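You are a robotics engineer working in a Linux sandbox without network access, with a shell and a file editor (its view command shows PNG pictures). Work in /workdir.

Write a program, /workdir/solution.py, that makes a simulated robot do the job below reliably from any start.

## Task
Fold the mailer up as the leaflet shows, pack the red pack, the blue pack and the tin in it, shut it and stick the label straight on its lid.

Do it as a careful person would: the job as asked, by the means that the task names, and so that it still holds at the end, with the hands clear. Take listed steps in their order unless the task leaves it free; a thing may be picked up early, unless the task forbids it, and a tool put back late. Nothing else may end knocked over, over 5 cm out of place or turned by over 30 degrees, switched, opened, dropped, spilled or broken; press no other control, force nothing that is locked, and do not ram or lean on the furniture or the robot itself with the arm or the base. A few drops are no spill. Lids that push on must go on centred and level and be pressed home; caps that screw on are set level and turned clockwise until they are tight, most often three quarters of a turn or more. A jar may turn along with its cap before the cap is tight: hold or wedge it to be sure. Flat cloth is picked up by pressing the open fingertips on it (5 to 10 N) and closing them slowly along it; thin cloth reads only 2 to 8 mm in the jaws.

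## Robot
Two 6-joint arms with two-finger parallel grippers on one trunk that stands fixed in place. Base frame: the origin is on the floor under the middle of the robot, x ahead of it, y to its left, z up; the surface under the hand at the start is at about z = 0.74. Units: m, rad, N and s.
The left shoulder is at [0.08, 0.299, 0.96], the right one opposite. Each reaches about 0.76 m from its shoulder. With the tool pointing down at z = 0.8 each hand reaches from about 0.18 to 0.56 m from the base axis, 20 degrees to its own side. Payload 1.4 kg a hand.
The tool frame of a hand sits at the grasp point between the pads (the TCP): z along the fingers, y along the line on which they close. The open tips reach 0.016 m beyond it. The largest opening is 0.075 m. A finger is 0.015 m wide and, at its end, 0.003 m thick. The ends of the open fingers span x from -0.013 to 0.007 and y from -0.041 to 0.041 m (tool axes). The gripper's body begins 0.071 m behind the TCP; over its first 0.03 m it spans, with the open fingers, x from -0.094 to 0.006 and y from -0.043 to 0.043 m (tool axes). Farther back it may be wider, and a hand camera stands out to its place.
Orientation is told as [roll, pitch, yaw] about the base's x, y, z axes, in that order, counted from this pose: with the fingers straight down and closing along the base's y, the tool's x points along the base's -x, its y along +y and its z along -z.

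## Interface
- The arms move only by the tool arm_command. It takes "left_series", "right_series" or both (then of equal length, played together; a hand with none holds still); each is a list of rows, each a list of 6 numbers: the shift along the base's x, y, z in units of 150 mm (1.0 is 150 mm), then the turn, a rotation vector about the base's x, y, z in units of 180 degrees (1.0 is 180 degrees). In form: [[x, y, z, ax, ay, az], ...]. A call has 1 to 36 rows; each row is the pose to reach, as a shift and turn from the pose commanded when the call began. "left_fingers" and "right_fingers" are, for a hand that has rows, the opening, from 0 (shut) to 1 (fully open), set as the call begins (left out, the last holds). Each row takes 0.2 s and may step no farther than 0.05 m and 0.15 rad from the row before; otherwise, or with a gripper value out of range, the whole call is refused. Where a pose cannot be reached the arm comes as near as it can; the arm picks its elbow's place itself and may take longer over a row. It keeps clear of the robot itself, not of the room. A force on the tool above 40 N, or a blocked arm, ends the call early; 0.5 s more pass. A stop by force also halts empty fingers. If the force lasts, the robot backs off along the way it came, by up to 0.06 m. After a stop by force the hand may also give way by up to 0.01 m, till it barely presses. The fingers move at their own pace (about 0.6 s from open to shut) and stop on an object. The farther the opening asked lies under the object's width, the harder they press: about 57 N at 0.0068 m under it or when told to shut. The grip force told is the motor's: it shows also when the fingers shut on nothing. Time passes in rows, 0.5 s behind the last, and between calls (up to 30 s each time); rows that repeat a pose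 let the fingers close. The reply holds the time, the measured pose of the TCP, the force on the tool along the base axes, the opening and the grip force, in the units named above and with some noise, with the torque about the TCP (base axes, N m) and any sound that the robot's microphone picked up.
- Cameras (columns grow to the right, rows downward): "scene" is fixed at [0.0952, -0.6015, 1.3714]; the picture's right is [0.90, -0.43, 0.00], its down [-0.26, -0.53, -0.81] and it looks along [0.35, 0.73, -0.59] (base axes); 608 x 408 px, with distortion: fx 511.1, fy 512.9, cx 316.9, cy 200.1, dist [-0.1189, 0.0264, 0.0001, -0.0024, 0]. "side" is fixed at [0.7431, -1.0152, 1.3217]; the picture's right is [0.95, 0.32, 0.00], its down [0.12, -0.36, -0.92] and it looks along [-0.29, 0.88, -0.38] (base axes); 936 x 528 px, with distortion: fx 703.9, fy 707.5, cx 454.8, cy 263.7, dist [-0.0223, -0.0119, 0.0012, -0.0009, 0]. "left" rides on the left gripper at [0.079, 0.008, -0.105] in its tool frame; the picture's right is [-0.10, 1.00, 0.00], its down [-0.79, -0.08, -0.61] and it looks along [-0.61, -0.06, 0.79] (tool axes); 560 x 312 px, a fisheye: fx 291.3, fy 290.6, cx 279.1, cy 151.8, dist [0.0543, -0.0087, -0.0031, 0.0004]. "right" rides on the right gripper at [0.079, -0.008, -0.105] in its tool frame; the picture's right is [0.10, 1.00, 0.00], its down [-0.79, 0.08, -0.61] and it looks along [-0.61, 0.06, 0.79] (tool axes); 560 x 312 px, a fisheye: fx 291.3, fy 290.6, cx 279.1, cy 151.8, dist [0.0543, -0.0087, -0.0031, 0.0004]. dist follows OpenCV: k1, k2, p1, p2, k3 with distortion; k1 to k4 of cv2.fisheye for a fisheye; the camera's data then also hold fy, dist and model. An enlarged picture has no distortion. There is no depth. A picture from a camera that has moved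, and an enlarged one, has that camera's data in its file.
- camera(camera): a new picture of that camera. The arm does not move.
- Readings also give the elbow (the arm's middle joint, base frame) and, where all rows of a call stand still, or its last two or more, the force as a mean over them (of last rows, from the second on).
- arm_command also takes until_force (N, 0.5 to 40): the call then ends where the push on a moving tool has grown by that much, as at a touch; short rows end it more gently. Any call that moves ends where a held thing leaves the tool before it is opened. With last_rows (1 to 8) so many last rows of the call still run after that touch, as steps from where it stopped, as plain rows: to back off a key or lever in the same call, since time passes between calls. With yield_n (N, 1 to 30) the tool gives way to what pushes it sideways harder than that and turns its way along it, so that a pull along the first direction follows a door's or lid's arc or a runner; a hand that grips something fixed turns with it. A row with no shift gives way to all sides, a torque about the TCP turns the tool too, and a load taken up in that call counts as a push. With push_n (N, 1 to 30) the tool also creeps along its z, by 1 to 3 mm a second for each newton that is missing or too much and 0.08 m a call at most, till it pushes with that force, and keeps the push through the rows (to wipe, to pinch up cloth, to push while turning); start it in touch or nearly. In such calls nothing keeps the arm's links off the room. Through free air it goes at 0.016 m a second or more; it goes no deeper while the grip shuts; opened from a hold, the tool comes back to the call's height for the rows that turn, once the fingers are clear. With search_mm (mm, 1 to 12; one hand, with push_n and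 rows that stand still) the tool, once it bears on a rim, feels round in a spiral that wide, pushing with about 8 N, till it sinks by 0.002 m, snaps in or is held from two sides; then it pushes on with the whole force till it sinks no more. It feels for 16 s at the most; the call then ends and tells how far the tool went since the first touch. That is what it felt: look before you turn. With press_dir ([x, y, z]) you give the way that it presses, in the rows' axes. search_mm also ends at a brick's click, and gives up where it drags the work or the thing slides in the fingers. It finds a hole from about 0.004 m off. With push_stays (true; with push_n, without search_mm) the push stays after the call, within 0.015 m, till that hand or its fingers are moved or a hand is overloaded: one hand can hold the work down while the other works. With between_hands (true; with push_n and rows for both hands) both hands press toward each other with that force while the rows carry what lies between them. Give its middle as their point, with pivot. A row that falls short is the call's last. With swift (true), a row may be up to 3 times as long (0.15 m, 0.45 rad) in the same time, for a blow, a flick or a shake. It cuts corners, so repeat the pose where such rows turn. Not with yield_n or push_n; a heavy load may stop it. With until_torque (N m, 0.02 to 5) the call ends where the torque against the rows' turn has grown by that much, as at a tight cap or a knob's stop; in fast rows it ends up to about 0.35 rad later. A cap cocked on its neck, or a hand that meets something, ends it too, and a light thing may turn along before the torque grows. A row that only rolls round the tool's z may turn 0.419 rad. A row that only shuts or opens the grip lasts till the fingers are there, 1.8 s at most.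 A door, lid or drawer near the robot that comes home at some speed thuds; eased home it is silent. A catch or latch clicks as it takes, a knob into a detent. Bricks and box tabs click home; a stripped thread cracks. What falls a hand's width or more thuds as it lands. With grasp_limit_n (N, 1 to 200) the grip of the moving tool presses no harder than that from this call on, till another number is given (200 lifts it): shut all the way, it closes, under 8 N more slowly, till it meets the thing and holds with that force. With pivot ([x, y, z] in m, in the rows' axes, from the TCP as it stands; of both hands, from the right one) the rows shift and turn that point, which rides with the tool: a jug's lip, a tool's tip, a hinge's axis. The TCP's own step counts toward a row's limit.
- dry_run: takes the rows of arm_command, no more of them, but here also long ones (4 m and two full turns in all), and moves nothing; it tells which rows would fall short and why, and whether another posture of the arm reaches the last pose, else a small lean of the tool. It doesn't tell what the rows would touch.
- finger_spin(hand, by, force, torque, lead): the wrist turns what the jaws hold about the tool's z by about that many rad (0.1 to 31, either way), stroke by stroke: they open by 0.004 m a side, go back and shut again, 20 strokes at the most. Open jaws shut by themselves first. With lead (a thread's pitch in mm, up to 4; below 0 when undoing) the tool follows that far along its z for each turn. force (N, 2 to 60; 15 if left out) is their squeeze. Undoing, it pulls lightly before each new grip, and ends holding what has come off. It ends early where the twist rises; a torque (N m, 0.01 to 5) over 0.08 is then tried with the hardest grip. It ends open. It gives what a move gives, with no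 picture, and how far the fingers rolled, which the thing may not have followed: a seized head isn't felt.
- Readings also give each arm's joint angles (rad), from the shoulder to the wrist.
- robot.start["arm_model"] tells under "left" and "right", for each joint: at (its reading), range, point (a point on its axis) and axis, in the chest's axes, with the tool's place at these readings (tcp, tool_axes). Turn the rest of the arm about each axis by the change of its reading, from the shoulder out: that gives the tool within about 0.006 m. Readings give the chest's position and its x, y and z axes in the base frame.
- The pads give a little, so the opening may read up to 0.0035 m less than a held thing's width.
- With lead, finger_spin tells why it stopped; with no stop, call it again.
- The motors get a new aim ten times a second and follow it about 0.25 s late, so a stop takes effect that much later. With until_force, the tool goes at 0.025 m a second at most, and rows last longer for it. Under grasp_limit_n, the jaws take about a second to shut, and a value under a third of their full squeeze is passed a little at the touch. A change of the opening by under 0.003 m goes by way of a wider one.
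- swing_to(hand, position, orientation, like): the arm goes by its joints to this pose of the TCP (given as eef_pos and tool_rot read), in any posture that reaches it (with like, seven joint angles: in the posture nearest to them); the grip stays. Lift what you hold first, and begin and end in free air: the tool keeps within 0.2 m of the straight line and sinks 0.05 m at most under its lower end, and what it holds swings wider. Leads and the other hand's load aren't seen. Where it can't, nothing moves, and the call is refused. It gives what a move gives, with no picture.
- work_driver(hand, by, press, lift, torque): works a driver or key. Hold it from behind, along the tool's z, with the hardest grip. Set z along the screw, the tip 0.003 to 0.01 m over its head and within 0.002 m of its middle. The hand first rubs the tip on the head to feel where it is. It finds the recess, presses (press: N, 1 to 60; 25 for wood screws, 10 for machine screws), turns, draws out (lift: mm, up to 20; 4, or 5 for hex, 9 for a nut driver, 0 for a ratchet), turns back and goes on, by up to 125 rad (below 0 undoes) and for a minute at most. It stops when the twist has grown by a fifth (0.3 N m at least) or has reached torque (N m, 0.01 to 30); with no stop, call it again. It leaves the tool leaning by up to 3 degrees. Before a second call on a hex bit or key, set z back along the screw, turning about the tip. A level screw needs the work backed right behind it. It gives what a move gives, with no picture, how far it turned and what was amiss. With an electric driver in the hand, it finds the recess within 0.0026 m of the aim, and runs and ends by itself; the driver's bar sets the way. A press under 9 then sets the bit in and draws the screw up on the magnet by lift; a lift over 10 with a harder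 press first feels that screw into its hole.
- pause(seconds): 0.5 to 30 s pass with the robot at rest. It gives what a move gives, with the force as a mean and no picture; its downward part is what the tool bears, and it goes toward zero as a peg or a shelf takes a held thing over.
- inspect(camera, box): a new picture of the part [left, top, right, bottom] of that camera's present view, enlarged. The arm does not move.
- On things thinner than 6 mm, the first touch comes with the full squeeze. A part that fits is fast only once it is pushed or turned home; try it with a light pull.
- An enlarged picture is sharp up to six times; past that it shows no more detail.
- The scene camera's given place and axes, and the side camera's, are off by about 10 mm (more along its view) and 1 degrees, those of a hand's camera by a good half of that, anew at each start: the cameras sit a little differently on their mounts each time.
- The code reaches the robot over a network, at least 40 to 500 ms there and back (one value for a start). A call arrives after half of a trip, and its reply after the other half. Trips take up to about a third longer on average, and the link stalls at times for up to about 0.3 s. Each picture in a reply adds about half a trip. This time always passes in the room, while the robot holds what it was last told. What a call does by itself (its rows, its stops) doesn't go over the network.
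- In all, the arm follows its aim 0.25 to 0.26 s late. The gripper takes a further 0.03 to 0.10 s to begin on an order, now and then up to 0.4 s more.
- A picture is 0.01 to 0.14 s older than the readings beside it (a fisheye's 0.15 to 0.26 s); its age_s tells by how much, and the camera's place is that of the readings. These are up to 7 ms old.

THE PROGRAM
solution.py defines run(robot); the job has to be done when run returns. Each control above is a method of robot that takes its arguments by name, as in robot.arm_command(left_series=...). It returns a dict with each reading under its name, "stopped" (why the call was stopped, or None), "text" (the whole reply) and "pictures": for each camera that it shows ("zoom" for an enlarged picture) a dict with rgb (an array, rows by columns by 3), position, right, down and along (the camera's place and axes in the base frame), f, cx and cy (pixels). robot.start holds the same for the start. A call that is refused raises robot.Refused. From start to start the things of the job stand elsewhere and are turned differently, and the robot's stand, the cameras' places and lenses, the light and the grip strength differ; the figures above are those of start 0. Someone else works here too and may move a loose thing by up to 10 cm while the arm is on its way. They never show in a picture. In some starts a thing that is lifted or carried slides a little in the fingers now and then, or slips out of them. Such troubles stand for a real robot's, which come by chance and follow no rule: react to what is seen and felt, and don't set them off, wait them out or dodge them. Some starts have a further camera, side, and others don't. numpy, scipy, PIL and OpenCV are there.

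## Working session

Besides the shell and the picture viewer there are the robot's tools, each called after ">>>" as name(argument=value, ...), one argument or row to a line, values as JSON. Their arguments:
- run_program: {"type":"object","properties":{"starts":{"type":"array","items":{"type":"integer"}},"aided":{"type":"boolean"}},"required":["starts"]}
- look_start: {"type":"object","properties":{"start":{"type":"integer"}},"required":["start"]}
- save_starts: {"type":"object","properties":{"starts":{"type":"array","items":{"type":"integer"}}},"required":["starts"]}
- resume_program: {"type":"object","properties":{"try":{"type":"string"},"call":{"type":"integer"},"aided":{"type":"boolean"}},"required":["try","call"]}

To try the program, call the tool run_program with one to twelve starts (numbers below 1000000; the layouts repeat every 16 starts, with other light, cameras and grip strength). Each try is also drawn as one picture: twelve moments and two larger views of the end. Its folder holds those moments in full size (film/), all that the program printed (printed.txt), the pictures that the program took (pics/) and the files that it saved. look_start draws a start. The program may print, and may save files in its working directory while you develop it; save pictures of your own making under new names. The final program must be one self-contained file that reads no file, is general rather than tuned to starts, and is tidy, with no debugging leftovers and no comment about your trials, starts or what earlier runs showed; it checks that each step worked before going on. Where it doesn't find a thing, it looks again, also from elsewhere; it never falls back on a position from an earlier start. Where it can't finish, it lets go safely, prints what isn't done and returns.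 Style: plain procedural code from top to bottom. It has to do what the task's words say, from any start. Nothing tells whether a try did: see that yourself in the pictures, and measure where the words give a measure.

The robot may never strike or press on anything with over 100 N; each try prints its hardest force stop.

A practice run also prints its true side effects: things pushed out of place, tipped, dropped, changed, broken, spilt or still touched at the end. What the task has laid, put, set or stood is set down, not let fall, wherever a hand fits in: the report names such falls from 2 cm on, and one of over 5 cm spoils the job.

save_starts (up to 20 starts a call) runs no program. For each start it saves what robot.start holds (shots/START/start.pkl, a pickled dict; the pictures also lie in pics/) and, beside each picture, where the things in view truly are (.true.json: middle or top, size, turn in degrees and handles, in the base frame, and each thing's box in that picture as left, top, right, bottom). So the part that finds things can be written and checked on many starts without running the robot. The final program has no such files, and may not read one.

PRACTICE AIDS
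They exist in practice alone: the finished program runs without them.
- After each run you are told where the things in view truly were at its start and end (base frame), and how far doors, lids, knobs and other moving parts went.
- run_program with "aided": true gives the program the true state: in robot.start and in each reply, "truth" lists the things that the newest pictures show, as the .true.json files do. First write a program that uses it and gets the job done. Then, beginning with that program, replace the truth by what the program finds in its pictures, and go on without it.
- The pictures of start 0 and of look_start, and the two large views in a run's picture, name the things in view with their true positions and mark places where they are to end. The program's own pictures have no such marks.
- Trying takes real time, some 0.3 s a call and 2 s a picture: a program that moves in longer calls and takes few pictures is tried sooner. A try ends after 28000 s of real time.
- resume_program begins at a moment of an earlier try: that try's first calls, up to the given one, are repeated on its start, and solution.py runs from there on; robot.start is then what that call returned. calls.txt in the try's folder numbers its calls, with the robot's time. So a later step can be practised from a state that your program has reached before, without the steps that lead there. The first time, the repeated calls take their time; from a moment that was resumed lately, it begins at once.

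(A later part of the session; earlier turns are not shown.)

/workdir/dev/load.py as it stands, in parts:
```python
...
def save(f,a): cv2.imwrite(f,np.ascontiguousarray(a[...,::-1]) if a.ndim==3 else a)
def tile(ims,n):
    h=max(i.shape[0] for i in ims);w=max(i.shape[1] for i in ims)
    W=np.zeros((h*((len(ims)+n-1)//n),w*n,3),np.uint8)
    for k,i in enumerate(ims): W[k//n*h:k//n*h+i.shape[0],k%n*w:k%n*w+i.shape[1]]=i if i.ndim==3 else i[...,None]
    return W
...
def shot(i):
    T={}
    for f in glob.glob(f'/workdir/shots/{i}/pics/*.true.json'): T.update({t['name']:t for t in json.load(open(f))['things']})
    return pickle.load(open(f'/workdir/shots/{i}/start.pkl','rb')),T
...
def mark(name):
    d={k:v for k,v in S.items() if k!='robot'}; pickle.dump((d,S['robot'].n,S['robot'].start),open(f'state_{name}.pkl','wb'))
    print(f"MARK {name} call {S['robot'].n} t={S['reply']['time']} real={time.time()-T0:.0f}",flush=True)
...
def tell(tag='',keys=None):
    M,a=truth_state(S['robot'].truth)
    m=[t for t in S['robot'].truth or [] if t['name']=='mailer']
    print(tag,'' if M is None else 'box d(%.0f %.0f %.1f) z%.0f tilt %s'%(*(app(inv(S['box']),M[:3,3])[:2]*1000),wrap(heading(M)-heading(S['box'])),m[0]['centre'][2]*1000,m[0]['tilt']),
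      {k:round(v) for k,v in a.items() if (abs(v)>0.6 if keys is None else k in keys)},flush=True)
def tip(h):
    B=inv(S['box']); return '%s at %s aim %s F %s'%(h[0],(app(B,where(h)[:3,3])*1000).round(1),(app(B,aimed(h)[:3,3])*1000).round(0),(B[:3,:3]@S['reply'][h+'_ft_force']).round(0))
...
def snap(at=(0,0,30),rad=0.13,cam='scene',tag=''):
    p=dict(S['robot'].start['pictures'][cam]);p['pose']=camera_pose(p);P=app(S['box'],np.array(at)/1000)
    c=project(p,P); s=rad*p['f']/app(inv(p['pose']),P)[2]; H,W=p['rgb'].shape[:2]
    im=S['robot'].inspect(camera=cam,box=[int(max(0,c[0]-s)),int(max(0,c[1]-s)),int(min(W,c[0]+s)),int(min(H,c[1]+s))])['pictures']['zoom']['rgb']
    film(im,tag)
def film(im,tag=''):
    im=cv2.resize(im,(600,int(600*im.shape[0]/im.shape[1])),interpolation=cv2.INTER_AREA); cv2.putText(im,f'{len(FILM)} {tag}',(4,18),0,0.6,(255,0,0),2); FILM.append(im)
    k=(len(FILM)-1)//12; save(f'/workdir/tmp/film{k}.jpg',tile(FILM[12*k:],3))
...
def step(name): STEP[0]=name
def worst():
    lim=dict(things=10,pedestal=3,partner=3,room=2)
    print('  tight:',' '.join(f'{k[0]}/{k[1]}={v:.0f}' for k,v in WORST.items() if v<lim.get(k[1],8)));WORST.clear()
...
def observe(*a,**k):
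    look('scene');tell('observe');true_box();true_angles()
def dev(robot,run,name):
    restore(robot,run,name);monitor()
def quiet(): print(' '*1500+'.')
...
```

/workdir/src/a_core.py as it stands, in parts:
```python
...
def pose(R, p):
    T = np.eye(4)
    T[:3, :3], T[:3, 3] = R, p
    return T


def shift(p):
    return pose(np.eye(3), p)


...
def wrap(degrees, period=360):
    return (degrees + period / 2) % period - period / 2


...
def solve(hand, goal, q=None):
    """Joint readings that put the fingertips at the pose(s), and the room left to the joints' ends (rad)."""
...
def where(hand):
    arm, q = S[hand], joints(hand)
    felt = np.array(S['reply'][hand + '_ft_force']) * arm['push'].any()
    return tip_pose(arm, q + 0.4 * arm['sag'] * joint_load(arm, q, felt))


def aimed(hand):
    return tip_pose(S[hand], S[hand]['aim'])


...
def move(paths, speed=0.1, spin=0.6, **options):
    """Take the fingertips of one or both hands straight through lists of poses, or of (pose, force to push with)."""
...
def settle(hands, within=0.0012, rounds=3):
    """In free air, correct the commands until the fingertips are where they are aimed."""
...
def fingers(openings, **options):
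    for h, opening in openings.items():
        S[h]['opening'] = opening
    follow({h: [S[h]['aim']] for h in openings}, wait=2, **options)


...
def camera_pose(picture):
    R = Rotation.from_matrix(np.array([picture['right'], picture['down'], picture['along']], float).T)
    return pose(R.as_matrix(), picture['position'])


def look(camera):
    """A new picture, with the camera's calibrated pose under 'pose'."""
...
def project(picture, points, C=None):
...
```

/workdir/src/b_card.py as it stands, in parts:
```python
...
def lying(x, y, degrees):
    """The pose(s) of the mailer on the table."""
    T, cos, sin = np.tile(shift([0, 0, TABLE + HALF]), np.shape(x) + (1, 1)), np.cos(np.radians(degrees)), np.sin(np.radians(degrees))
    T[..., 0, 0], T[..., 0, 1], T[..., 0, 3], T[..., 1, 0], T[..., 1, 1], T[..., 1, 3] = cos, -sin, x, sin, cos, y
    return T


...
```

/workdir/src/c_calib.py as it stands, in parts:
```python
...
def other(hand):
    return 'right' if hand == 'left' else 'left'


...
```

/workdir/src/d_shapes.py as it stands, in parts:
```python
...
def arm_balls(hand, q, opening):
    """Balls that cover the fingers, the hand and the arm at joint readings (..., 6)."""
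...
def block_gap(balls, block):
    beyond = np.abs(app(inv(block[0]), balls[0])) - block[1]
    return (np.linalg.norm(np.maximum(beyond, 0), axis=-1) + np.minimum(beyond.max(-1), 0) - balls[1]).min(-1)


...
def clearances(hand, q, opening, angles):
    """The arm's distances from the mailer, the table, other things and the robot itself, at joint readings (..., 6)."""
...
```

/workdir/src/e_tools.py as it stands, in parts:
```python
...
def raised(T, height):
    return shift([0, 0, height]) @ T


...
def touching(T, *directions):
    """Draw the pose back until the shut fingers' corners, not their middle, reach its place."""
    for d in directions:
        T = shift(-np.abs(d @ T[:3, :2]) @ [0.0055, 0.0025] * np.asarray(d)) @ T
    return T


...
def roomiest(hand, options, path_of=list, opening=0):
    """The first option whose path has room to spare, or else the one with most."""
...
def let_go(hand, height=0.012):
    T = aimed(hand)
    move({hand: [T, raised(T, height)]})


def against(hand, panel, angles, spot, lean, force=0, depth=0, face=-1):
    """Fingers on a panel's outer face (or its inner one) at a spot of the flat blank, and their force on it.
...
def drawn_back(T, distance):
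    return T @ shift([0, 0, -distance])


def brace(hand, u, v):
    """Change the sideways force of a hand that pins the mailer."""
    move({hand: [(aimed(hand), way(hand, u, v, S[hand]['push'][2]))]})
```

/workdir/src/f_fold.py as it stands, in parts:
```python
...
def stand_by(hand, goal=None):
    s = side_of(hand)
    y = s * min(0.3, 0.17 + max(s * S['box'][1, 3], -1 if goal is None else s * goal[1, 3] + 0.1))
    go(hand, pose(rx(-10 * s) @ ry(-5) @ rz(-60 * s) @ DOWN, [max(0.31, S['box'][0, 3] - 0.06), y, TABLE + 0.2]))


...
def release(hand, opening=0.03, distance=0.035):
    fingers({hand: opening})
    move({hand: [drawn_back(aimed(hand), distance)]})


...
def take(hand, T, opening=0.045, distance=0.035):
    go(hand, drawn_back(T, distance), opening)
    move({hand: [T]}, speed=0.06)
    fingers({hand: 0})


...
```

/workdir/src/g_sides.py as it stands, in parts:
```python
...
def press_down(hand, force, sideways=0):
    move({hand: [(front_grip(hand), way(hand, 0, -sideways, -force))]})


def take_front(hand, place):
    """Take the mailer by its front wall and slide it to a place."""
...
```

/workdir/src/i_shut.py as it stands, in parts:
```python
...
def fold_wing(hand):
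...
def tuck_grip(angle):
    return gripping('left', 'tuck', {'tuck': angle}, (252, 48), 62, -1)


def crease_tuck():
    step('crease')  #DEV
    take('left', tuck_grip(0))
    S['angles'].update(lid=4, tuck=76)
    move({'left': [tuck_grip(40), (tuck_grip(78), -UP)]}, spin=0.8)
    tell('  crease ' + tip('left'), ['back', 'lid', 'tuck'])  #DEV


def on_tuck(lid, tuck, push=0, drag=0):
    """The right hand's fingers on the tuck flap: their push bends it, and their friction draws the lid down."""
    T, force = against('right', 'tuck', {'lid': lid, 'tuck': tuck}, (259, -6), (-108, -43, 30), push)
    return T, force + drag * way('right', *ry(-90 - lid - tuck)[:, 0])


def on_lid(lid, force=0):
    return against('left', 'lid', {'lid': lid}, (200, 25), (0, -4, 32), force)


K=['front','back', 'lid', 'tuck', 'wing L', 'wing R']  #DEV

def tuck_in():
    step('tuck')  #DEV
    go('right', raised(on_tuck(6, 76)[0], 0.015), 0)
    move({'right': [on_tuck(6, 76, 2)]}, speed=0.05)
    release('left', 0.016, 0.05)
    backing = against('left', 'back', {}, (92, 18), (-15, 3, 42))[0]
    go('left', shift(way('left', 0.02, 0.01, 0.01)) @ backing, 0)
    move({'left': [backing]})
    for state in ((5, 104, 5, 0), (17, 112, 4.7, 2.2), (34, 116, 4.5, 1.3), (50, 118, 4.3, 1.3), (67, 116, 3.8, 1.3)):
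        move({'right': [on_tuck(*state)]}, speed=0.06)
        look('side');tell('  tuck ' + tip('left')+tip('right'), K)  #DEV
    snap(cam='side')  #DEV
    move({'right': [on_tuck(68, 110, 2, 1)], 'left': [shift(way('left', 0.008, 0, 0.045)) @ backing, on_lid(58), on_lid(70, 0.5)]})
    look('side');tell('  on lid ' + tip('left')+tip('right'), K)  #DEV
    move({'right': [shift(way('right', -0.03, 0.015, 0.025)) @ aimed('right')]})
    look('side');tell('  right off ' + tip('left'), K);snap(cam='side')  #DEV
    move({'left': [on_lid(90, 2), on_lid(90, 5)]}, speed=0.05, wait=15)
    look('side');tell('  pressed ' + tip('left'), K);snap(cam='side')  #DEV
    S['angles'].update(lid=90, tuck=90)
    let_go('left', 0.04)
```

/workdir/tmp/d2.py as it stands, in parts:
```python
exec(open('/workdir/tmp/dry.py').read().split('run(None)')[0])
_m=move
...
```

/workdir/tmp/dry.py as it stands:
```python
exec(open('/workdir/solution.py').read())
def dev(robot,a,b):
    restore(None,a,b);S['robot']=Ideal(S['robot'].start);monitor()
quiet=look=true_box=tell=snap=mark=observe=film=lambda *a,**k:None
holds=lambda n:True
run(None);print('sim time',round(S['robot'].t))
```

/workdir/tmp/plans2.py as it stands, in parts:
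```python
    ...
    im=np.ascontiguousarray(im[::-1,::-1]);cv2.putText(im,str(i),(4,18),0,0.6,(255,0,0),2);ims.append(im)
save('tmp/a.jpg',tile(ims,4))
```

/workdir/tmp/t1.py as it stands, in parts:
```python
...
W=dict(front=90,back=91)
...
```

```bash
cd /workdir && cat tmp/o2.py; cat > tmp/o5.py <<'E'
exec(open('/workdir/tmp/t1.py').read().split("def tuck_grip")[0])
W['wing L']=W['wing R']=93
ST=[(3,30),(5,80),(8,108),(35,116),(55,117),(69,113)]
BX=[(.405,-.02,-7),(.39,-.03,-10),(.42,0,-5)]
res=[]
for yaw in range(-120,136,15):
 for out in (10,20,30,40):
  row=[]
  for k,(l,t) in enumerate(ST):
    best=(-99,None)
    for back in range(-58,15,6):
        m=9
        for b in BX:
            S['box']=lying(*b);A={**W,'lid':l,'tuck':t};T=against('left','tuck',A,(259,-15),(yaw,back,out))[0];q,r=solve('left',T)
            if r<0: m=-1;break
            bl=arm_balls('left',q,0);n=len(FINGER)
            c=clearances('left',q,0,A);m=min(m,r*.06,c['body']+.003,c['pedestal']+.005,(c['mailer']+.001)*8)
        best=max(best,(round(m*1000),back))
    row.append(best)
  res.append((min(r[0] for r in row),yaw,out,row))
for r in sorted(res,reverse=True)[:14]: print(r)
E
time python3 tmp/o5.py
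```

```text
exec(open('/workdir/dev/load.py').read())
offline((.39,.04,0))
BX=[(.38,.1,12),(.42,.05,12),(.38,-.1,6),(.42,-.15,10)]
loc=np.concatenate([FINGER,FINGER*[1,-1,1,1],PALM]);dist=np.maximum(.016-loc[:,2],0)
def optimise(states,grid):
    G=np.array(list(product(*grid)));costs=[];infos=[]
    for panel,ang,spot in states:
        S['box']=lying(*BX[0]);S['angles']=ang;T=np.array([against('left',panel,{},spot,g)[0] for g in G]);L=inv(S['box'])@T
        c=(loc[:,:3]-TIP)@np.swapaxes(T[:,:3,:3],1,2)+T[:,None,:3,3];F=panel_frames(S['box'],ang)
        g=np.min([panel_gaps((c,loc[:,3]),n,F[n])+(.001 if n==panel else 0) for n in PANELS]+[c[...,2]-loc[:,3]-TABLE-.025*(dist>.1)],0)
        m=(g/np.minimum(.016,.2*dist))[:,dist>.01].min(1)
        m=np.where(T[:,:3,2]@F[panel][:3,2]>-.12,m,-9)
        ok=np.nonzero(m>min(.3,m.max()-.3))[0];room=np.full(len(G),-1.);rs=[]
        for b in BX:
            S['box']=lying(*b);q,r=solve('left',S['box']@L[ok]);bl=arm_balls('left',q,0);F=panel_frames(S['box'],ang);n=(bl[0][:,56:-10],bl[1][56:-10])
            wr=np.min([panel_gaps((bl[0][:,-17:-10],bl[1][-17:-10]),k,F[k]).min(1) for k in PANELS],0)
            rs.append(np.min([.1*r+.004,block_gap(n,PEDESTAL)-.015,wr,block_gap(n,(S['box']@shift([0,.45,0]),np.array([.3,.2,.08]))),.49-(n[0][...,1]+n[1]).max(1)],0))
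        room[ok]=np.min(rs,0)
        costs.append(20*np.maximum(1-m,0)**2+10*np.maximum(1-room/.025,0)**2+(G[:,2]/100)**2);infos.append(np.c_[m,room*1000])
    Rm=L[:,:3,:3].reshape(-1,9);D=np.arccos(np.clip((Rm@Rm.T-1)/2,-1,1))**2*3
    tot=costs[0];back=[]
    for c in costs[1:]: A=tot[:,None]+D;back.append(A.argmin(0));tot=A.min(0)+c
    k=[tot.argmin()]
    for b in back[::-1]: k.insert(0,b[k[0]])
    for i,j in enumerate(k): print(states[i][0],states[i][1][states[i][0]],G[j],infos[i][j])
if __name__=='__main__':
    W=dict(front=88,back=89);g=(range(-90,76,15),range(-46,21,8),range(0,56,8))
    optimise([('front ear L',{**W,'front ear L':a},(-76,132)) for a in(-10,30,60,90,120,140,158)],g)
    optimise([('back ear L',{**W,'front ear L':82,'back ear L':a},(76,132)) for a in(-10,30,60,90,120,140,158)],g)
(13, 60, 10, [(14, -10), (14, -40), (13, 2), (14, -22), (14, -40), (14, -46)])
(13, -60, 20, [(16, -10), (16, -40), (15, -58), (13, -16), (14, -34), (13, -58)])
(13, -75, 40, [(16, 2), (16, -34), (16, 2), (13, -16), (13, -34), (13, -40)])
(13, -75, 30, [(15, -4), (16, -34), (15, 8), (13, -28), (13, -34), (13, -40)])
(13, -75, 10, [(13, -16), (15, -34), (14, -58), (13, -16), (13, -34), (13, -40)])
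(13, -105, 40, [(13, 8), (16, -10), (16, 14), (16, -10), (14, -22), (13, -28)])
(13, -120, 20, [(13, -4), (13, 2), (15, 2), (16, -4), (16, -28), (15, -34)])
(12, 60, 20, [(14, -4), (12, 2), (13, 2), (13, -22), (14, -40), (14, -46)])
(12, -60, 10, [(15, -16), (16, -40), (15, -58), (13, -10), (14, -34), (12, -52)])
(12, -75, 20, [(14, -10), (16, -34), (15, -58), (12, -10), (13, -34), (13, -40)])
(12, -90, 40, [(14, 2), (16, -22), (16, 8), (15, -16), (13, -34), (12, -40)])
(12, -90, 30, [(14, -4), (16, -28), (16, 8), (14, -10), (12, -22), (12, -40)])
(12, -90, 20, [(12, -4), (15, -28), (14, 2), (13, -4), (12, -28), (12, -40)])
(12, -105, 30, [(12, 2), (15, -10), (16, 8), (16, -16), (14, -22), (14, -40)])
real	1m20.988s
user	1m20.843s
sys	0m0.144s
```

```bash
cd /workdir && python3 - <<'E'
exec(open('/workdir/dev/load.py').read())
st,T=shot(12)
for k,v in T.items():
    if 'mailer ' not in k: print(v)
for i in range(16):
    st,T=shot(i);l=T.get('label');print(i,l and (l['centre'],l['yaw'],l['size']),list(st['pictures']))
E
ls runs/00[2-6]*/ runs/00[2-6]*/pics | head -80; ls pics start0/pics
```

```text
{'name': 'mailer', 'centre': [0.352, 0.043, 0.741], 'size': [0.191, 0.113, 0.003], 'yaw': -74.0, 'tilt': 0, 'foot_top_z': [0.74, 0.743], 'box': [52, -7, 202, 118]}
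{'name': 'red pack', 'centre': [0.355, 0.411, 0.751], 'size': [0.082, 0.043, 0.023], 'yaw': -101.0, 'tilt': 0, 'foot_top_z': [0.74, 0.763], 'box': [354, 24, 426, 73]}
{'name': 'blue pack', 'centre': [0.44, 0.308, 0.751], 'size': [0.082, 0.043, 0.023], 'yaw': 23.0, 'tilt': 0, 'foot_top_z': [0.74, 0.763], 'box': [287, 73, 337, 135]}
{'name': 'tin', 'centre': [0.558, 0.309, 0.75], 'size': [0.05, 0.05, 0.021], 'yaw': 139.0, 'tilt': 0, 'foot_top_z': [0.74, 0.761], 'box': [296, 149, 326, 179]}
{'name': 'label', 'centre': [0.511, -0.24, 0.815], 'size': [0.06, 0.088, 0.0], 'yaw': -55.0, 'tilt': 0, 'foot_top_z': [0.814, 0.816], 'box': [-4, 161, 39, 202]}
0 ([0.494, -0.261, 0.815], -104.0, [0.06, 0.088, 0.0]) ['scene', 'right', 'left', 'side']
1 ([0.417, -0.337, 0.815], -81.0, [0.06, 0.088, 0.0]) ['scene', 'right', 'left', 'side']
2 ([0.527, -0.326, 0.815], -129.0, [0.06, 0.088, 0.0]) ['scene', 'right', 'left', 'side']
3 ([0.232, -0.31, 0.815], -75.0, [0.06, 0.088, 0.0]) ['scene', 'right', 'left', 'side']
4 ([0.586, -0.268, 0.815], -81.0, [0.06, 0.088, 0.0]) ['scene', 'right', 'left', 'side']
5 ([0.437, -0.316, 0.815], -112.0, [0.06, 0.088, 0.0]) ['scene', 'right', 'left', 'side']
6 ([0.25, -0.307, 0.815], -77.0, [0.06, 0.088, 0.0]) ['scene', 'right', 'left', 'side']
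7 ([0.386, -0.252, 0.815], -103.0, [0.06, 0.088, 0.0]) ['scene', 'right', 'left', 'side']
8 ([0.577, -0.297, 0.815], -59.0, [0.06, 0.088, 0.0]) ['scene', 'right', 'left', 'side']
9 ([0.682, -0.321, 0.815], -52.0, [0.06, 0.088, 0.0]) ['scene', 'right', 'left', 'side']
10 ([0.583, -0.236, 0.815], -94.0, [0.06, 0.088, 0.0]) ['scene', 'right', 'left', 'side']
11 ([0.32, -0.168, 0.815], -119.0, [0.06, 0.088, 0.0]) ['scene', 'right', 'left', 'side']
12 ([0.511, -0.24, 0.815], -55.0, [0.06, 0.088, 0.0]) ['scene', 'right', 'left', 'side']
13 ([0.44, -0.282, 0.815], -96.0, [0.06, 0.088, 0.0]) ['scene', 'right', 'left', 'side']
14 ([0.418, -0.31, 0.815], -64.0, [0.06, 0.088, 0.0]) ['scene', 'right', 'left', 'side']
15 ([0.347, -0.381, 0.815], -52.0, [0.06, 0.088, 0.0]) ['scene', 'right', 'left', 'side']
runs/002_start0/:
calls.txt
film
film.png
pics
printed.txt
solution.py

runs/002_start0/pics:
000_left.json
000_left.png
000_right.json
000_right.png
000_scene.json
000_scene.png
000_side.json
000_side.png
001_zoom.json
001_zoom.png
002_zoom.json
002_zoom.png
003_zoom.json
003_zoom.png
004_zoom.json
004_zoom.png
005_zoom.json
005_zoom.png
006_zoom.json
006_zoom.png
007_zoom.json
007_zoom.png
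008_zoom.json
008_zoom.png
009_zoom.json
009_zoom.png

runs/003_start0/:
calls.txt
film
film.png
pics
printed.txt
solution.py

runs/003_start0/pics:
000_left.json
000_left.png
000_right.json
000_right.png
000_scene.json
000_scene.png
000_side.json
000_side.png
005_right.json
005_right.png

runs/004_start12/:
calls.txt
film
film.png
log.pkl
pics
printed.txt
solution.py

runs/004_start12/pics:
000_left.json
000_left.png
000_right.json
000_right.png
000_scene.json
000_scene.png
000_side.json
000_side.png
002_zoom.json
002_zoom.png
003_zoom.json
003_zoom.png
004_zoom.json
004_zoom.png
pics:

start0/pics:
000_left.json
000_left.png
000_right.json
000_right.png
000_scene.json
000_scene.png
000_side.json
000_side.png
```

View /workdir/start0/pics/000_side.png

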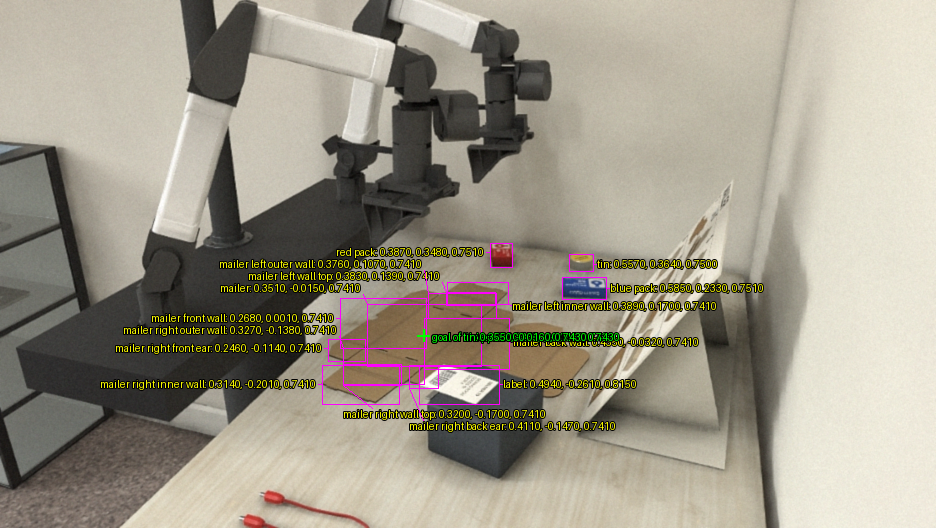

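```bash
cd /workdir && cat > tmp/l1.py <<'E'
exec(open('/workdir/tmp/t1.py').read().split("def tuck_grip")[0])
W.update(lid=90,tuck=90)
def label_grip(d,pitch,cam):
    wrist=rz(180+d)@ry(-pitch)[:,0];beside=cam*rz(180+d)[:,1]
    return pose(np.c_[beside,np.cross(beside,wrist),-wrist],[-.032,-.017*np.clip(d/45,-1,1),0])
LAB=[]
for i in range(16):
    l=shot(i)[1]['label'];LAB.append(pose(rz(wrap(l['yaw']+90,180)),l['centre']))
LAB=np.array(LAB)
BX=np.array([lying(x,y,a) for a in(-30,-15,0,15,30,60) for x,y in((.40,0),)])
for cam in(1,-1):
 for pitch in(0,15,30,45):
  for d in(-90,-60,-30,0,30,60,75,90):
    G=label_grip(d,pitch,cam);P=np.stack([LAB@G,LAB@drawn_back(G,.035),shift([0,0,.04])@LAB@G],1);q,r=solve('right',P);b=arm_balls('right',q,.02)
    o=''
    for i in range(16):
        n=(b[0][i][:,:-10],b[1][:-10]);F=(LAB[i]@shift([.04,0,-.04]),np.array([.059,.06,.037]))
        c=dict(R=r[i].min()*.1,P=block_gap(n,PEDESTAL).min()-.014,F=block_gap(n,F).min()-.002,T=(n[0][...,2]-n[1]).min()-TABLE-.003)
        k=min(c,key=c.get);o+='#' if c[k]>0 else k.lower().replace('r','.')
    q,r=solve('right',BX@shift([0,-.02,.064])@G);b=arm_balls('right',q,.02);g=block_gap((b[0][:,:-10],b[1][:-10]),PEDESTAL)
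    if '#' in o: print('cam%2d pitch%2d d%3d'%(cam,pitch,d),o,' place',''.join('#' if x>0 and y>.014 else '.' for x,y in zip(r,g)))
E
python3 tmp/l1.py
```

```text
cam 1 pitch 0 d-30 ...p..pt..#.....  place ......
cam 1 pitch 0 d  0 ...p..p..#.p....  place ......
cam 1 pitch15 d-30 #.#p##pp.##p.#..  place ..#...
cam 1 pitch15 d  0 p.#..ppp###p....  place #.....
cam 1 pitch15 d 30 ....#.....#p....  place ......
cam 1 pitch15 d 75 ..#.............  place ......
cam 1 pitch30 d-60 ##.p##p###..###.  place ....##
cam 1 pitch30 d-30 ###p##p####p##.p  place ..###.
cam 1 pitch30 d  0 #.#.##.##.#p##..  place ###..#
cam 1 pitch30 d 30 #.#.......#p....  place #...#.
cam 1 pitch30 d 60 ..#.............  place ..#...
cam 1 pitch45 d-60 ##.p##p####.####  place ...###
cam 1 pitch45 d-30 ###p##p########.  place .#####
cam 1 pitch45 d  0 ###.##.#..#p.#..  place ######
cam 1 pitch45 d 30 #.#..#.#..#p.#..  place #####.
cam 1 pitch45 d 60 ..#........p....  place ###...
cam-1 pitch 0 d-90 .t.......#......  place ......
cam-1 pitch 0 d  0 .........#.....p  place ......
cam-1 pitch15 d-60 ........##..p...  place ......
cam-1 pitch15 d-30 ....#....##..p.p  place ......
cam-1 pitch15 d  0 ..#p#.p.##..#.pp  place .....#
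cam-1 pitch15 d 30 .#.p#.p.#.#.#p#.  place ....##
cam-1 pitch30 d-60 ........##......  place ......
cam-1 pitch30 d-30 ....#...##..#..p  place .....#
cam-1 pitch30 d  0 ##.p#.p.###.#.#p  place ....##
cam-1 pitch30 d 30 ###p##p.#.#.####  place ..####
cam-1 pitch30 d 60 ###p##p#..#..#..  place .#####
cam-1 pitch45 d-60 ........##.#...p  place ......
cam-1 pitch45 d-30 .#..#...##..#.##  place .....#
cam-1 pitch45 d  0 ##.p##p####.####  place ...###
cam-1 pitch45 d 30 ###p##p##.#.####  place .#####
cam-1 pitch45 d 60 ###p##p#..#p.##.  place ######
cam-1 pitch45 d 75 ###p.#p#..#p.#..  place #####.
```

```bash
cd /workdir && python3 - <<'E'
exec(open('/workdir/dev/load.py').read())
ims=[]
for i in range(16):
    st,T=shot(i);p=st['pictures']['side'];p['pose']=camera_pose(p);c=project(p,np.array(T['label']['centre'])+[.02,0,-.02]).astype(int)
    im=cv2.resize(p['rgb'][max(0,c[1]-70):c[1]+70,max(0,c[0]-100):c[0]+100],None,fx=2,fy=2,interpolation=cv2.INTER_CUBIC);cv2.putText(im,str(i),(5,25),0,.8,(255,0,0),2);ims.append(im)
save('tmp/a.jpg',tile(ims,4))
E
```

```text
(no output)
```

View /workdir/tmp/a.jpg

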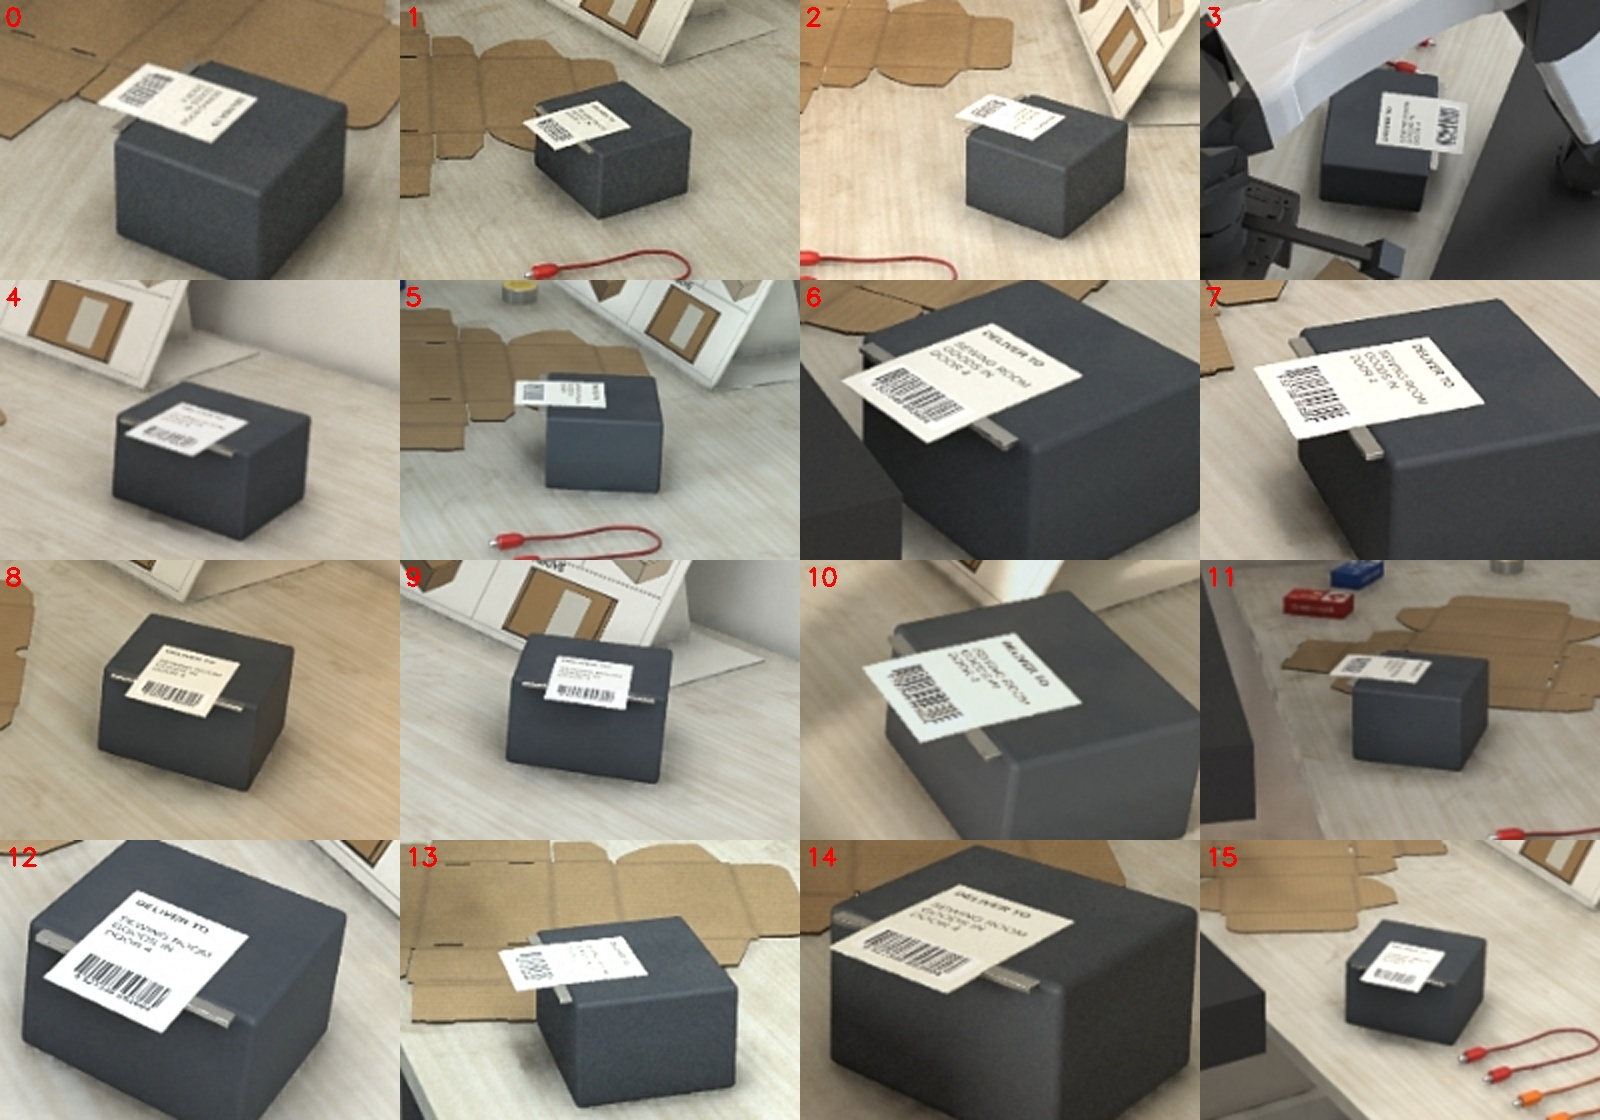

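```bash
cd /workdir && sed -e 's/wrist=rz(180+d)@ry(-pitch)\[:,0\];beside=cam\*rz(180+d)\[:,1\]/wrist=ry(pitch)@rz(180+d)[:,0];beside=cam*ry(pitch)@rz(180+d)[:,1]/' -e 's/for pitch in(0,15,30,45)/for pitch in(30,45,60,70,80,90)/' -e 's/(-90,-60,-30,0,30,60,75,90)/(-75,-60,-45,-30,-15,0,15,30,45,60,75)/' -e 's/\[-.032,-.017\*np.clip(d\/45,-1,1),0\]/[-.03,-.017*np.clip(d\/45,-1,1),.005]/' tmp/l1.py > tmp/l2.py; python3 tmp/l2.py | awk '{print}' | column -c 160
```

```text
bash: column: command not found
```

```bash
cd /workdir && python3 tmp/l2.py | sed 's/pitch/b/; s/ place//' | paste - - 
```

```text
cam 1 b30 d-60 .#.p#.p.##..#.p.  ....#.	cam 1 b30 d-45 ##.p##p####.##p.  ...##.
cam 1 b30 d-30 #p#p##p####.##p.  ..###.	cam 1 b30 d-15 #p#p##p####p##..  .###.#
cam 1 b30 d  0 #.#.##.##.#p##..  ####.#	cam 1 b30 d 15 #.#.##....#p....  ###.##
cam 1 b30 d 30 #.#.#.....#p....  #...#.	cam 1 b30 d 45 #.#..p....#..#..  ...##.
cam 1 b30 d 60 #.#..p....#.....  ...##.	cam 1 b45 d-60 .#.p#.p.##..###.  ....#.
cam 1 b45 d-45 ##.p##p####.###.  ...##.	cam 1 b45 d-30 ###p##p########.  ..####
cam 1 b45 d-15 ###p##p##.#####.  .#####	cam 1 b45 d  0 ###.##.#..####..  ######
cam 1 b45 d 15 #.#.##.#..#p.#..  #####.	cam 1 b45 d 30 #.#.##....#p.#..  #####.
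cam 1 b45 d 45 #.#..#.#..#p.#..  #####.	cam 1 b45 d 60 #.#..#....#.....  ..###.
cam 1 b45 d 75 ..#.............  ..##..	cam 1 b60 d-60 .#.p#.p.#...###.  ....##
cam 1 b60 d-45 ##.p##p##...###.  ...###	cam 1 b60 d-30 ##.p##p##.#####.  ..####
cam 1 b60 d-15 ###p##p##.#####.  .#####	cam 1 b60 d  0 ###p##p#..##.#..  ######
cam 1 b60 d 15 ###.##.#..##.#..  #####.	cam 1 b60 d 30 #.#.##.#..#p.#..  #####.
cam 1 b60 d 45 #.#..#.#..#p.#..  #####.	cam 1 b60 d 60 #.#..#....#.....  #####.
cam 1 b60 d 75 ..#.............  ..##..	cam 1 b70 d-45 .#.p##p##...###.  ....##
cam 1 b70 d-30 ##.p##p##.#####.  ..####	cam 1 b70 d-15 ###p##p##.#####.  .#####
cam 1 b70 d  0 ###p##p#..####..  ######	cam 1 b70 d 15 ###.##.#..##.#..  ######
cam 1 b70 d 30 #.#.##.#..##.#..  #####.	cam 1 b70 d 45 #.#..#.#..#p.#..  #####.
cam 1 b70 d 60 #.#..#....#.....  #####.	cam 1 b70 d 75 ..#.............  .###..
cam 1 b80 d-45 .#.p#.p##...###.  ....##	cam 1 b80 d-30 ##.p##p##..####.  ...###
cam 1 b80 d-15 ###p##p##.#####.  .#####	cam 1 b80 d  0 ###p##p#..#####.  ######
cam 1 b80 d 15 ###.##.#..##.#..  ######	cam 1 b80 d 30 #.#.##.#..##.#..  #####.
cam 1 b80 d 45 #.#..#.#..##.#..  #####.	cam 1 b80 d 60 #.#..#.#..#.....  #####.
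cam 1 b80 d 75 ..#.............  .###..	cam 1 b90 d-45 .#.p..p.#...###.  .....#
cam 1 b90 d-30 .#.p##p##..####.  ....##	cam 1 b90 d-15 ##.p##p##..####.  ..####
cam 1 b90 d  0 ###p#####.#####.  ######	cam 1 b90 d 15 ###.####..##.#..  ######
cam 1 b90 d 30 #.#..#.#..##.#..  #####.	cam 1 b90 d 45 #.#..#.#..##.#..  #####.
cam 1 b90 d 60 #.#..#.#..##....  #####.	cam 1 b90 d 75 ..#.............  ####..
cam-1 b30 d-75 ........##..#...  ......	cam-1 b30 d-60 ........##..#.p.  ......
cam-1 b30 d-45 .p..#...##..#...  ......	cam-1 b30 d-30 ....#...###.#..p  ....##
cam-1 b30 d-15 ...p#.p.###.###p  ....##	cam-1 b30 d  0 ##.p#.p.###.#.#p  ...###
cam-1 b30 d 15 ###p#pp.#.#.####  ...###	cam-1 b30 d 30 ###p#ppp#.#.###.  ...###
cam-1 b30 d 45 ###p#ppp..#..##.  ...###	cam-1 b30 d 60 #.#p.#p#..#..#..  ...##.
cam-1 b45 d-75 ........##..#...  ......	cam-1 b45 d-60 ........##..#.#.  .....#
cam-1 b45 d-45 .#..#...##..#.#.  .....#	cam-1 b45 d-30 .#..#...##..#.#p  ....##
cam-1 b45 d-15 .#.p#.p.###.####  ....##	cam-1 b45 d  0 ##.p##p####.####  ...###
cam-1 b45 d 15 ###p##p.#.#.####  ...###	cam-1 b45 d 30 ###p##p##.#.####  ..####
cam-1 b45 d 45 ###p##p#..#..##.  ..####	cam-1 b45 d 60 #.#p.#p#..#..#..  ..###.
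cam-1 b60 d-75 ........##..#...  .....#	cam-1 b60 d-60 ........##..#.#.  .....#
cam-1 b60 d-45 .#..#...##..#.#p  .....#	cam-1 b60 d-30 .#..#.p.##..#.##  ....##
cam-1 b60 d-15 .#.p#.p.###.####  ....##	cam-1 b60 d  0 ##.p##p##.#.####  ...###
cam-1 b60 d 15 ##.p##p##.#.####  ...###	cam-1 b60 d 30 ###p##p#..#.####  ..####
cam-1 b60 d 45 ###p##p#..#..##.  ..####	cam-1 b60 d 60 #.##.###..#..#..  ..###.
cam-1 b70 d-75 ........##..#...  .....#	cam-1 b70 d-60 ........##..#.#.  .....#
cam-1 b70 d-45 .#..#...##..#.##  .....#	cam-1 b70 d-30 .#.p#.p.###.#.##  ....##
cam-1 b70 d-15 .#.p#.p.#.#.####  ....##	cam-1 b70 d  0 ##.p##p##.#.####  ...###
cam-1 b70 d 15 ##.p##p##.#.####  ...###	cam-1 b70 d 30 ###p####..#.####  ..####
cam-1 b70 d 45 ###p.###..#..#..  ..###.	cam-1 b80 d-75 ........##..#...  .....#
cam-1 b80 d-60 ........##..#.#.  .....#	cam-1 b80 d-45 .#..#...##..#.##  .....#
cam-1 b80 d-30 .#.p#.p.###.#.##  ....##	cam-1 b80 d-15 ##.p##p.#.#.####  ....##
cam-1 b80 d  0 ##.p#####.#.####  ...###	cam-1 b80 d 15 ##.p####..#.####  ...###
cam-1 b80 d 30 ###p####..#..###  ..####	cam-1 b80 d 45 ####.###..#..#..  ..###.
cam-1 b90 d-75 ........##..#...  .....#	cam-1 b90 d-60 ........##..#.##  .....#
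cam-1 b90 d-45 .#.p....##..#.##  .....#	cam-1 b90 d-30 .#.p#.#.#...####  ....##
cam-1 b90 d-15 ##.######...####  ...###	cam-1 b90 d  0 ##.#####..#.####  ...###
cam-1 b90 d 15 ####.###..#.####  ...###	cam-1 b90 d 30 ####.###..#..###  ..###.
cam-1 b90 d 45 ####.###..#..#..  ..###.	
```

```bash
cd /workdir && python3 - <<'E'
s=open('src/i_shut.py').read()
s=s[:s.index('def crease_tuck')]+'''def crease_tuck():
    step('crease')  #DEV
    take('left', tuck_grip(0))
    move({'left': [tuck_grip(40), (tuck_grip(78), -UP)]}, spin=0.8, wait=15)
    tell('  crease ' + tip('left'), ['back', 'lid', 'tuck'])  #DEV
    move({'left': [tuck_grip(45)]})
    release('left', 0.03, 0.05)
    S['angles'].update(lid=2, tuck=42)


def on_tuck(lid, tuck, push=0, drag=0):
    """The left hand's fingers on the tuck flap: their push bends it, and their friction draws the lid down."""
    lean = (-90, np.interp(lid + tuck, [40, 130, 175], [-4, -20, -40]), 30)
    T, force = against('left', 'tuck', {'back': 91, 'lid': lid, 'tuck': tuck}, (258, -15), lean, push)
    return T, force + drag * way('left', *ry(-90 - lid - tuck)[:, 0])


def on_lid(lid, force=0):
    return against('left', 'lid', {'lid': lid}, (203, 0), (-90, -20, 30), force)


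def steer(hand, path):
    """Go through a path step by step, adding whatever force it takes to keep the fingertips on it."""
    extra = np.zeros(3)
    for T, force in path:
        move({hand: [(T, force + extra)]}, speed=0.06)
        extra = np.clip(extra - lag(hand) * [150, 150, 300], -3, 3)
        tell('  steer ' + tip(hand), ['back', 'lid', 'tuck', 'wing L', 'wing R'])  #DEV


def tuck_in():
    step('tuck')  #DEV
    pin = touching(at('right', 5, 91.5, 59.5, -20, -12, 38), -UP)
    go('right', raised(pin, 0.008), 0)
    settle(['right'])
    move({'right': [raised(pin, -0.001), (pin, -13 * UP)]}, speed=0.03)
    look('side');tell('  pin ' + tip('right'));snap(cam='side')  #DEV
    lid, tuck = S['angles']['lid'], S['angles']['tuck']
    go('left', on_tuck(lid, tuck - 25)[0], 0)
    settle(['left'])
    steer('left', [on_tuck(lid + bend, angle, push, drag) for bend, angle, push, drag in
                   zip((2, 4, 5, 6), np.linspace(tuck + 8, 108, 4), (1.3, 3, 4, 4.5), (-0.4, -1, -0.6, 0.6))])
    brace('right', -2, 0)
    steer('left', [on_tuck(*state) for state in ((15, 112, 4.7, 2.2), (24, 114, 4.5, 1.6), (34, 116, 4.3, 1.4), (44, 117, 4.2, 1.4),
                                                 (53, 118, 4.2, 1.4), (61, 118, 4, 1.4), (69, 116, 3.6, 1.5)) if state[0] > lid + 8])
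    look('side');tell('  steered ' + tip('right'));snap(cam='side')  #DEV
    move({'left': [on_tuck(69, 100, 0.5, 0.7), on_tuck(67, 85), on_tuck(48, 85), on_lid(52), on_lid(68)]}, speed=0.12)
    look('side');tell('  off ' + tip('left'));snap(cam='side')  #DEV
    move({'left': [on_lid(90, 2), on_lid(90, 5)]}, speed=0.05, wait=15)
    look('side');tell('  pressed ' + tip('left'));snap(cam='side')  #DEV
    S['angles'].update(lid=90, tuck=90)
    let_go('right', 0.04)
    let_go('left', 0.04)
'''
open('src/i_shut.py','w').write(s)
open('src/j_label.py','w').write('''# ---------------------------------------------------------------- the label
# Its frame: origin in its middle, x from the end that overhangs the feeder toward the other.

def label_grip(bend, slant, camera):
    """Jaws on the label's free end, which they bend upward, with the wrist to the right of it by 'slant'."""
    R = ry(bend) @ rz(180 + slant)
    wrist, beside = R[:, 0], camera * R[:, 1]
    return pose(np.c_[beside, np.cross(beside, wrist), -wrist], [-0.026, -0.0002 * slant, 0.007])


def take_label(grip):
    step('label')  #DEV
    T = S['label'] @ grip
    go('right', S['label'] @ shift([-0.02, 0, 0]) @ grip, 0.04)
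    settle(['right'])
    move({'right': [T]}, speed=0.03)
    settle(['right'], rounds=1)
    peek('under')  #DEV
    fingers({'right': 0})
    peek('pinched')  #DEV
    move({'right': [S['label'] @ shift(p) @ grip for p in ([0.003, 0, 0.02], [0.012, 0, 0.045])]}, speed=0.03)
    peek('half')  #DEV
    move({'right': [S['label'] @ shift(p) @ grip for p in ([0.015, 0, 0.09],)]}, speed=0.03)
    peek('lifted')  #DEV


def stick_label(grip):
    step('stick')  #DEV
    place = S['box'] @ shift([0.002, -0.015, 0.0595])
    arc = [place @ shift([0.07 - 0.074 * np.cos(a), 0, 0.074 * np.sin(a) - 0.007]) @ grip for a in np.radians([55, 40, 25, 12])]
    go('right', raised(arc[0], 0.035))
    move({'right': [raised(arc[0], 0.015)]})
    peek('over')  #DEV
    move({'right': arc[:2]}, speed=0.04)
    peek('touch')  #DEV
    move({'right': arc[2:]}, speed=0.04)
    peek('laid')  #DEV
    T = touching(at('left', 28, -12, 59.5, 0, 5, 40), -UP)
    go('left', raised(T, 0.015), 0)
    move({'left': [(T, -4 * UP)]}, speed=0.04)
    fingers({'right': 0.012})
    peek('open')  #DEV
    move({'right': [shift(way('left', -0.035, 0, 0.01)) @ aimed('right')]}, speed=0.03)
    peek('off')  #DEV
    stand_by('right')
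    let_go('left')
    stand_by('left')
    peek('end')  #DEV
''')
s=open('dev/load.py').read()
s+='''
def peek(tag,hand='right'):
    P=where(hand)[:3,3] if tag!='end' else app(S['box'],[0,0,.06]);film(look(hand)['rgb'],tag);l=[t for t in S['robot'].truth or [] if t['name']=='label']
    snap(app(inv(S['box']),P)*1000,.09,'side',tag);print('  ',tag,tip(hand),'w%.1f'%(S['reply'][hand+'_width']*1000),[{k:v for k,v in t.items() if k not in('name','box')} for t in l])
def true_label(i):
    l=shot(i)[1]['label'];S['label']=S.get('gauge',np.eye(4))@pose(rz(wrap(l['yaw']+90,180)),l['centre'])
'''
open('dev/load.py','w').write(s)
s=open('tmp/dry.py').read().replace('quiet=look','peek=quiet=look');open('tmp/dry.py','w').write(s)
E
cat > solution.py <<'E'
LIMIT=1100
exec(open('/workdir/dev/load.py').read())
def run(robot):
    dev(robot,'057_start12','packed')
    try:
        take_front('left',np.array([.40,.0,4]));press_down('left',12);observe();fold_wing('right');stand_by('right')
        press_down('left',0);release('left',.03,.05);stand_by('left');observe()
        take_front('right',np.array([.405,-.02,-7]));press_down('right',12);observe();fold_wing('left');observe()
        crease_tuck();press_down('right',0);release('right',.03,.05);observe();mark('creased')
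        tuck_in();stand_by('right');stand_by('left');observe();snap();mark('shut')
        true_label(12);g=label_grip(45,-15,1);take_label(g);mark('label');stick_label(g)
    except Trouble as e: print('TROUBLE',STEP,e);snap()
    worst();quiet();quiet()
E
python3 tmp/dry.py
```

```text
  tight: label r/feeder=-0 stick r/partner=-54 stick l/partner=-39
sim time 156
```

```bash
cd /workdir && python3 - <<'E'
s=open('src/j_label.py').read()
s=s.replace("""    T = touching(at('left', 28, -12, 59.5, 0, 5, 40), -UP)
""","""    T = roomiest('left', ([touching(at('left', 30, -5, 59.5, *lean), -UP)] for lean in product((-90, -60, -30, -120), (0, 12, 24), (40, 50))))[0]
""")
open('src/j_label.py','w').write(s)
E
python3 tmp/dry.py;  sed -i 's/label_grip(45,-15,1)/label_grip(45,30,-1)/' solution.py;python3 tmp/dry.py
```

```text
  tight: label r/feeder=-0 stick r/partner=-54 stick l/partner=-3
sim time 155
  tight: label r/feeder=-3 stick r/room=0
sim time 157
```

>>> resume_program(
  try="057_start12",
  call=275,
  aided=true,
)

```text
start 12: the program ran to its end; ended at 810 s after 119 calls; force stops 0; side effects: none; picture: runs/066_start12/film.png
truly, at the start (base frame, m): mailer middle [0.352, 0.043, 0.741], turned -74.0 degrees; red pack middle [0.355, 0.411, 0.751], turned -101.0 degrees; mailer inside top [0.356, 0.044, 0.743], turned -74.0 degrees; blue pack middle [0.44, 0.308, 0.751], turned 23.0 degrees; tin middle [0.558, 0.309, 0.75], turned 139.0 degrees; label middle [0.511, -0.24, 0.815], turned -55.0 degrees; mailer right front ear middle [0.304, -0.093, 0.741], turned to -0.0 degrees (shut 90.0, open 0.0); mailer front wall middle [0.27, 0.02, 0.741], turned to 0.0 degrees (shut 90.0, open 0.0); mailer right outer wall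 middle [0.387, -0.077, 0.741], turned to -0.0 degrees (shut 90.0, open 0.0); mailer right wall top middle [0.396, -0.108, 0.741], turned to 0.0 degrees (shut 90.0, open 0.0); mailer right inner wall middle [0.404, -0.139, 0.741], turned to 0.0 degrees (shut 90.0, open 0.0); mailer left inner wall middle [0.3, 0.225, 0.741], turned to 0.0 degrees (shut 90.0, open 0.0); mailer left wall top middle [0.309, 0.194, 0.741], turned to 0.0 degrees (shut 90.0, open 0.0); mailer left front ear middle [0.239, 0.133, 0.741], turned to -0.0 degrees (shut 90.0, open 0.0); mailer left outer wall middle [0.318, 0.163, 0.741], turned to -0.0 degrees (shut 90.0, open 0.0); mailer right back ear middle [0.465, -0.046, 0.741], turned to 0.0 degrees (shut 90.0, open 0.0)
truly, at the end (base frame, m): mailer middle [0.405, -0.009, 0.741], turned -97.0 degrees; red pack middle [0.404, -0.053, 0.754], turned 171.0 degrees; mailer inside top [0.409, -0.01, 0.743], turned -97.0 degrees; blue pack middle [0.424, 0.046, 0.754], turned -4.0 degrees; tin middle [0.425, -0.003, 0.753], turned 126.0 degrees; label middle [0.424, -0.029, 0.826], turned -97.0 degrees; mailer right lid wing middle [0.394, -0.091, 0.814], turned to 94.2 degrees (shut 90.0, open 0.0); mailer right wall top middle [0.395, -0.101, 0.8], turned to 80.7 degrees (shut 90.0, open 0.0); mailer left lid wing middle [0.413, 0.073, 0.814], turned to 94.0 degrees (shut 90.0, open 0.0); mailer left wall top middle [0.416, 0.083, 0.8], turned to 81.4 degrees (shut 90.0, open 0.0); mailer tuck flap middle [0.346, -0.002, 0.864], turned to 32.0 degrees (shut 90.0, open 0.0); mailer right front ear middle [0.363, -0.098, 0.77], turned to 89.5 degrees (shut 90.0, open 0.0); mailer right outer wall middle [0.394, -0.105, 0.771], turned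 to 89.6 degrees (shut 90.0, open 0.0); mailer right inner wall middle [0.395, -0.098, 0.772], turned to 98.5 degrees (shut 90.0, open 0.0); mailer left front ear middle [0.384, 0.086, 0.77], turned to 89.5 degrees (shut 90.0, open 0.0); mailer left outer wall middle [0.417, 0.086, 0.771], turned to 89.6 degrees (shut 90.0, open 0.0)
truly, parts that move: mailer right front ear turns from 90 (shut) to 0 (open) degrees: -0 at the start, -0 to 90.1 on the way, 89.5 at the end; mailer front wall turns from 90 (shut) to 0 (open) degrees: 0 at the start, 0 to 90.7 on the way, 89.2 at the end; mailer right outer wall turns from 90 (shut) to 0 (open) degrees: -0 at the start, -0 to 90.5 on the way, 89.6 at the end; mailer right wall top turns from 90 (shut) to 0 (open) degrees: 0 at the start, 0 to 80.7 on the way, 80.7 at the end; mailer right inner wall turns from 90 (shut) to 0 (open) degrees: 0 at the start, 0 to 98.8 on the way, 98.5 at the end; mailer left inner wall turns from 90 (shut) to 0 (open) degrees: 0 at the start, 0 to 98 on the way, 97.8 at the end; mailer left wall top turns from 90 (shut) to 0 (open) degrees: 0 at the start, 0 to 81.4 on the way, 81.4 at the end; mailer left front ear turns from 90 (shut) to 0 (open) degrees: -0 at the start, -0 to 89.5 on the way, 89.5 at the end
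                                                                                                                                                                                                                                                                                                                                                                                                                                                                                                                                                                                                                                                                                                                                                                                                                                                                                                                                                                                                                                    .
                                                                                                                                                                                                                                                                                                                                                                                                                                                                                                                                                                                                                                                                                                                                                                                                                                                                                                                                                                                                                                                                                                                                                                                                                                                                                                                                                                                                                                                          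                                                                                                  .
```

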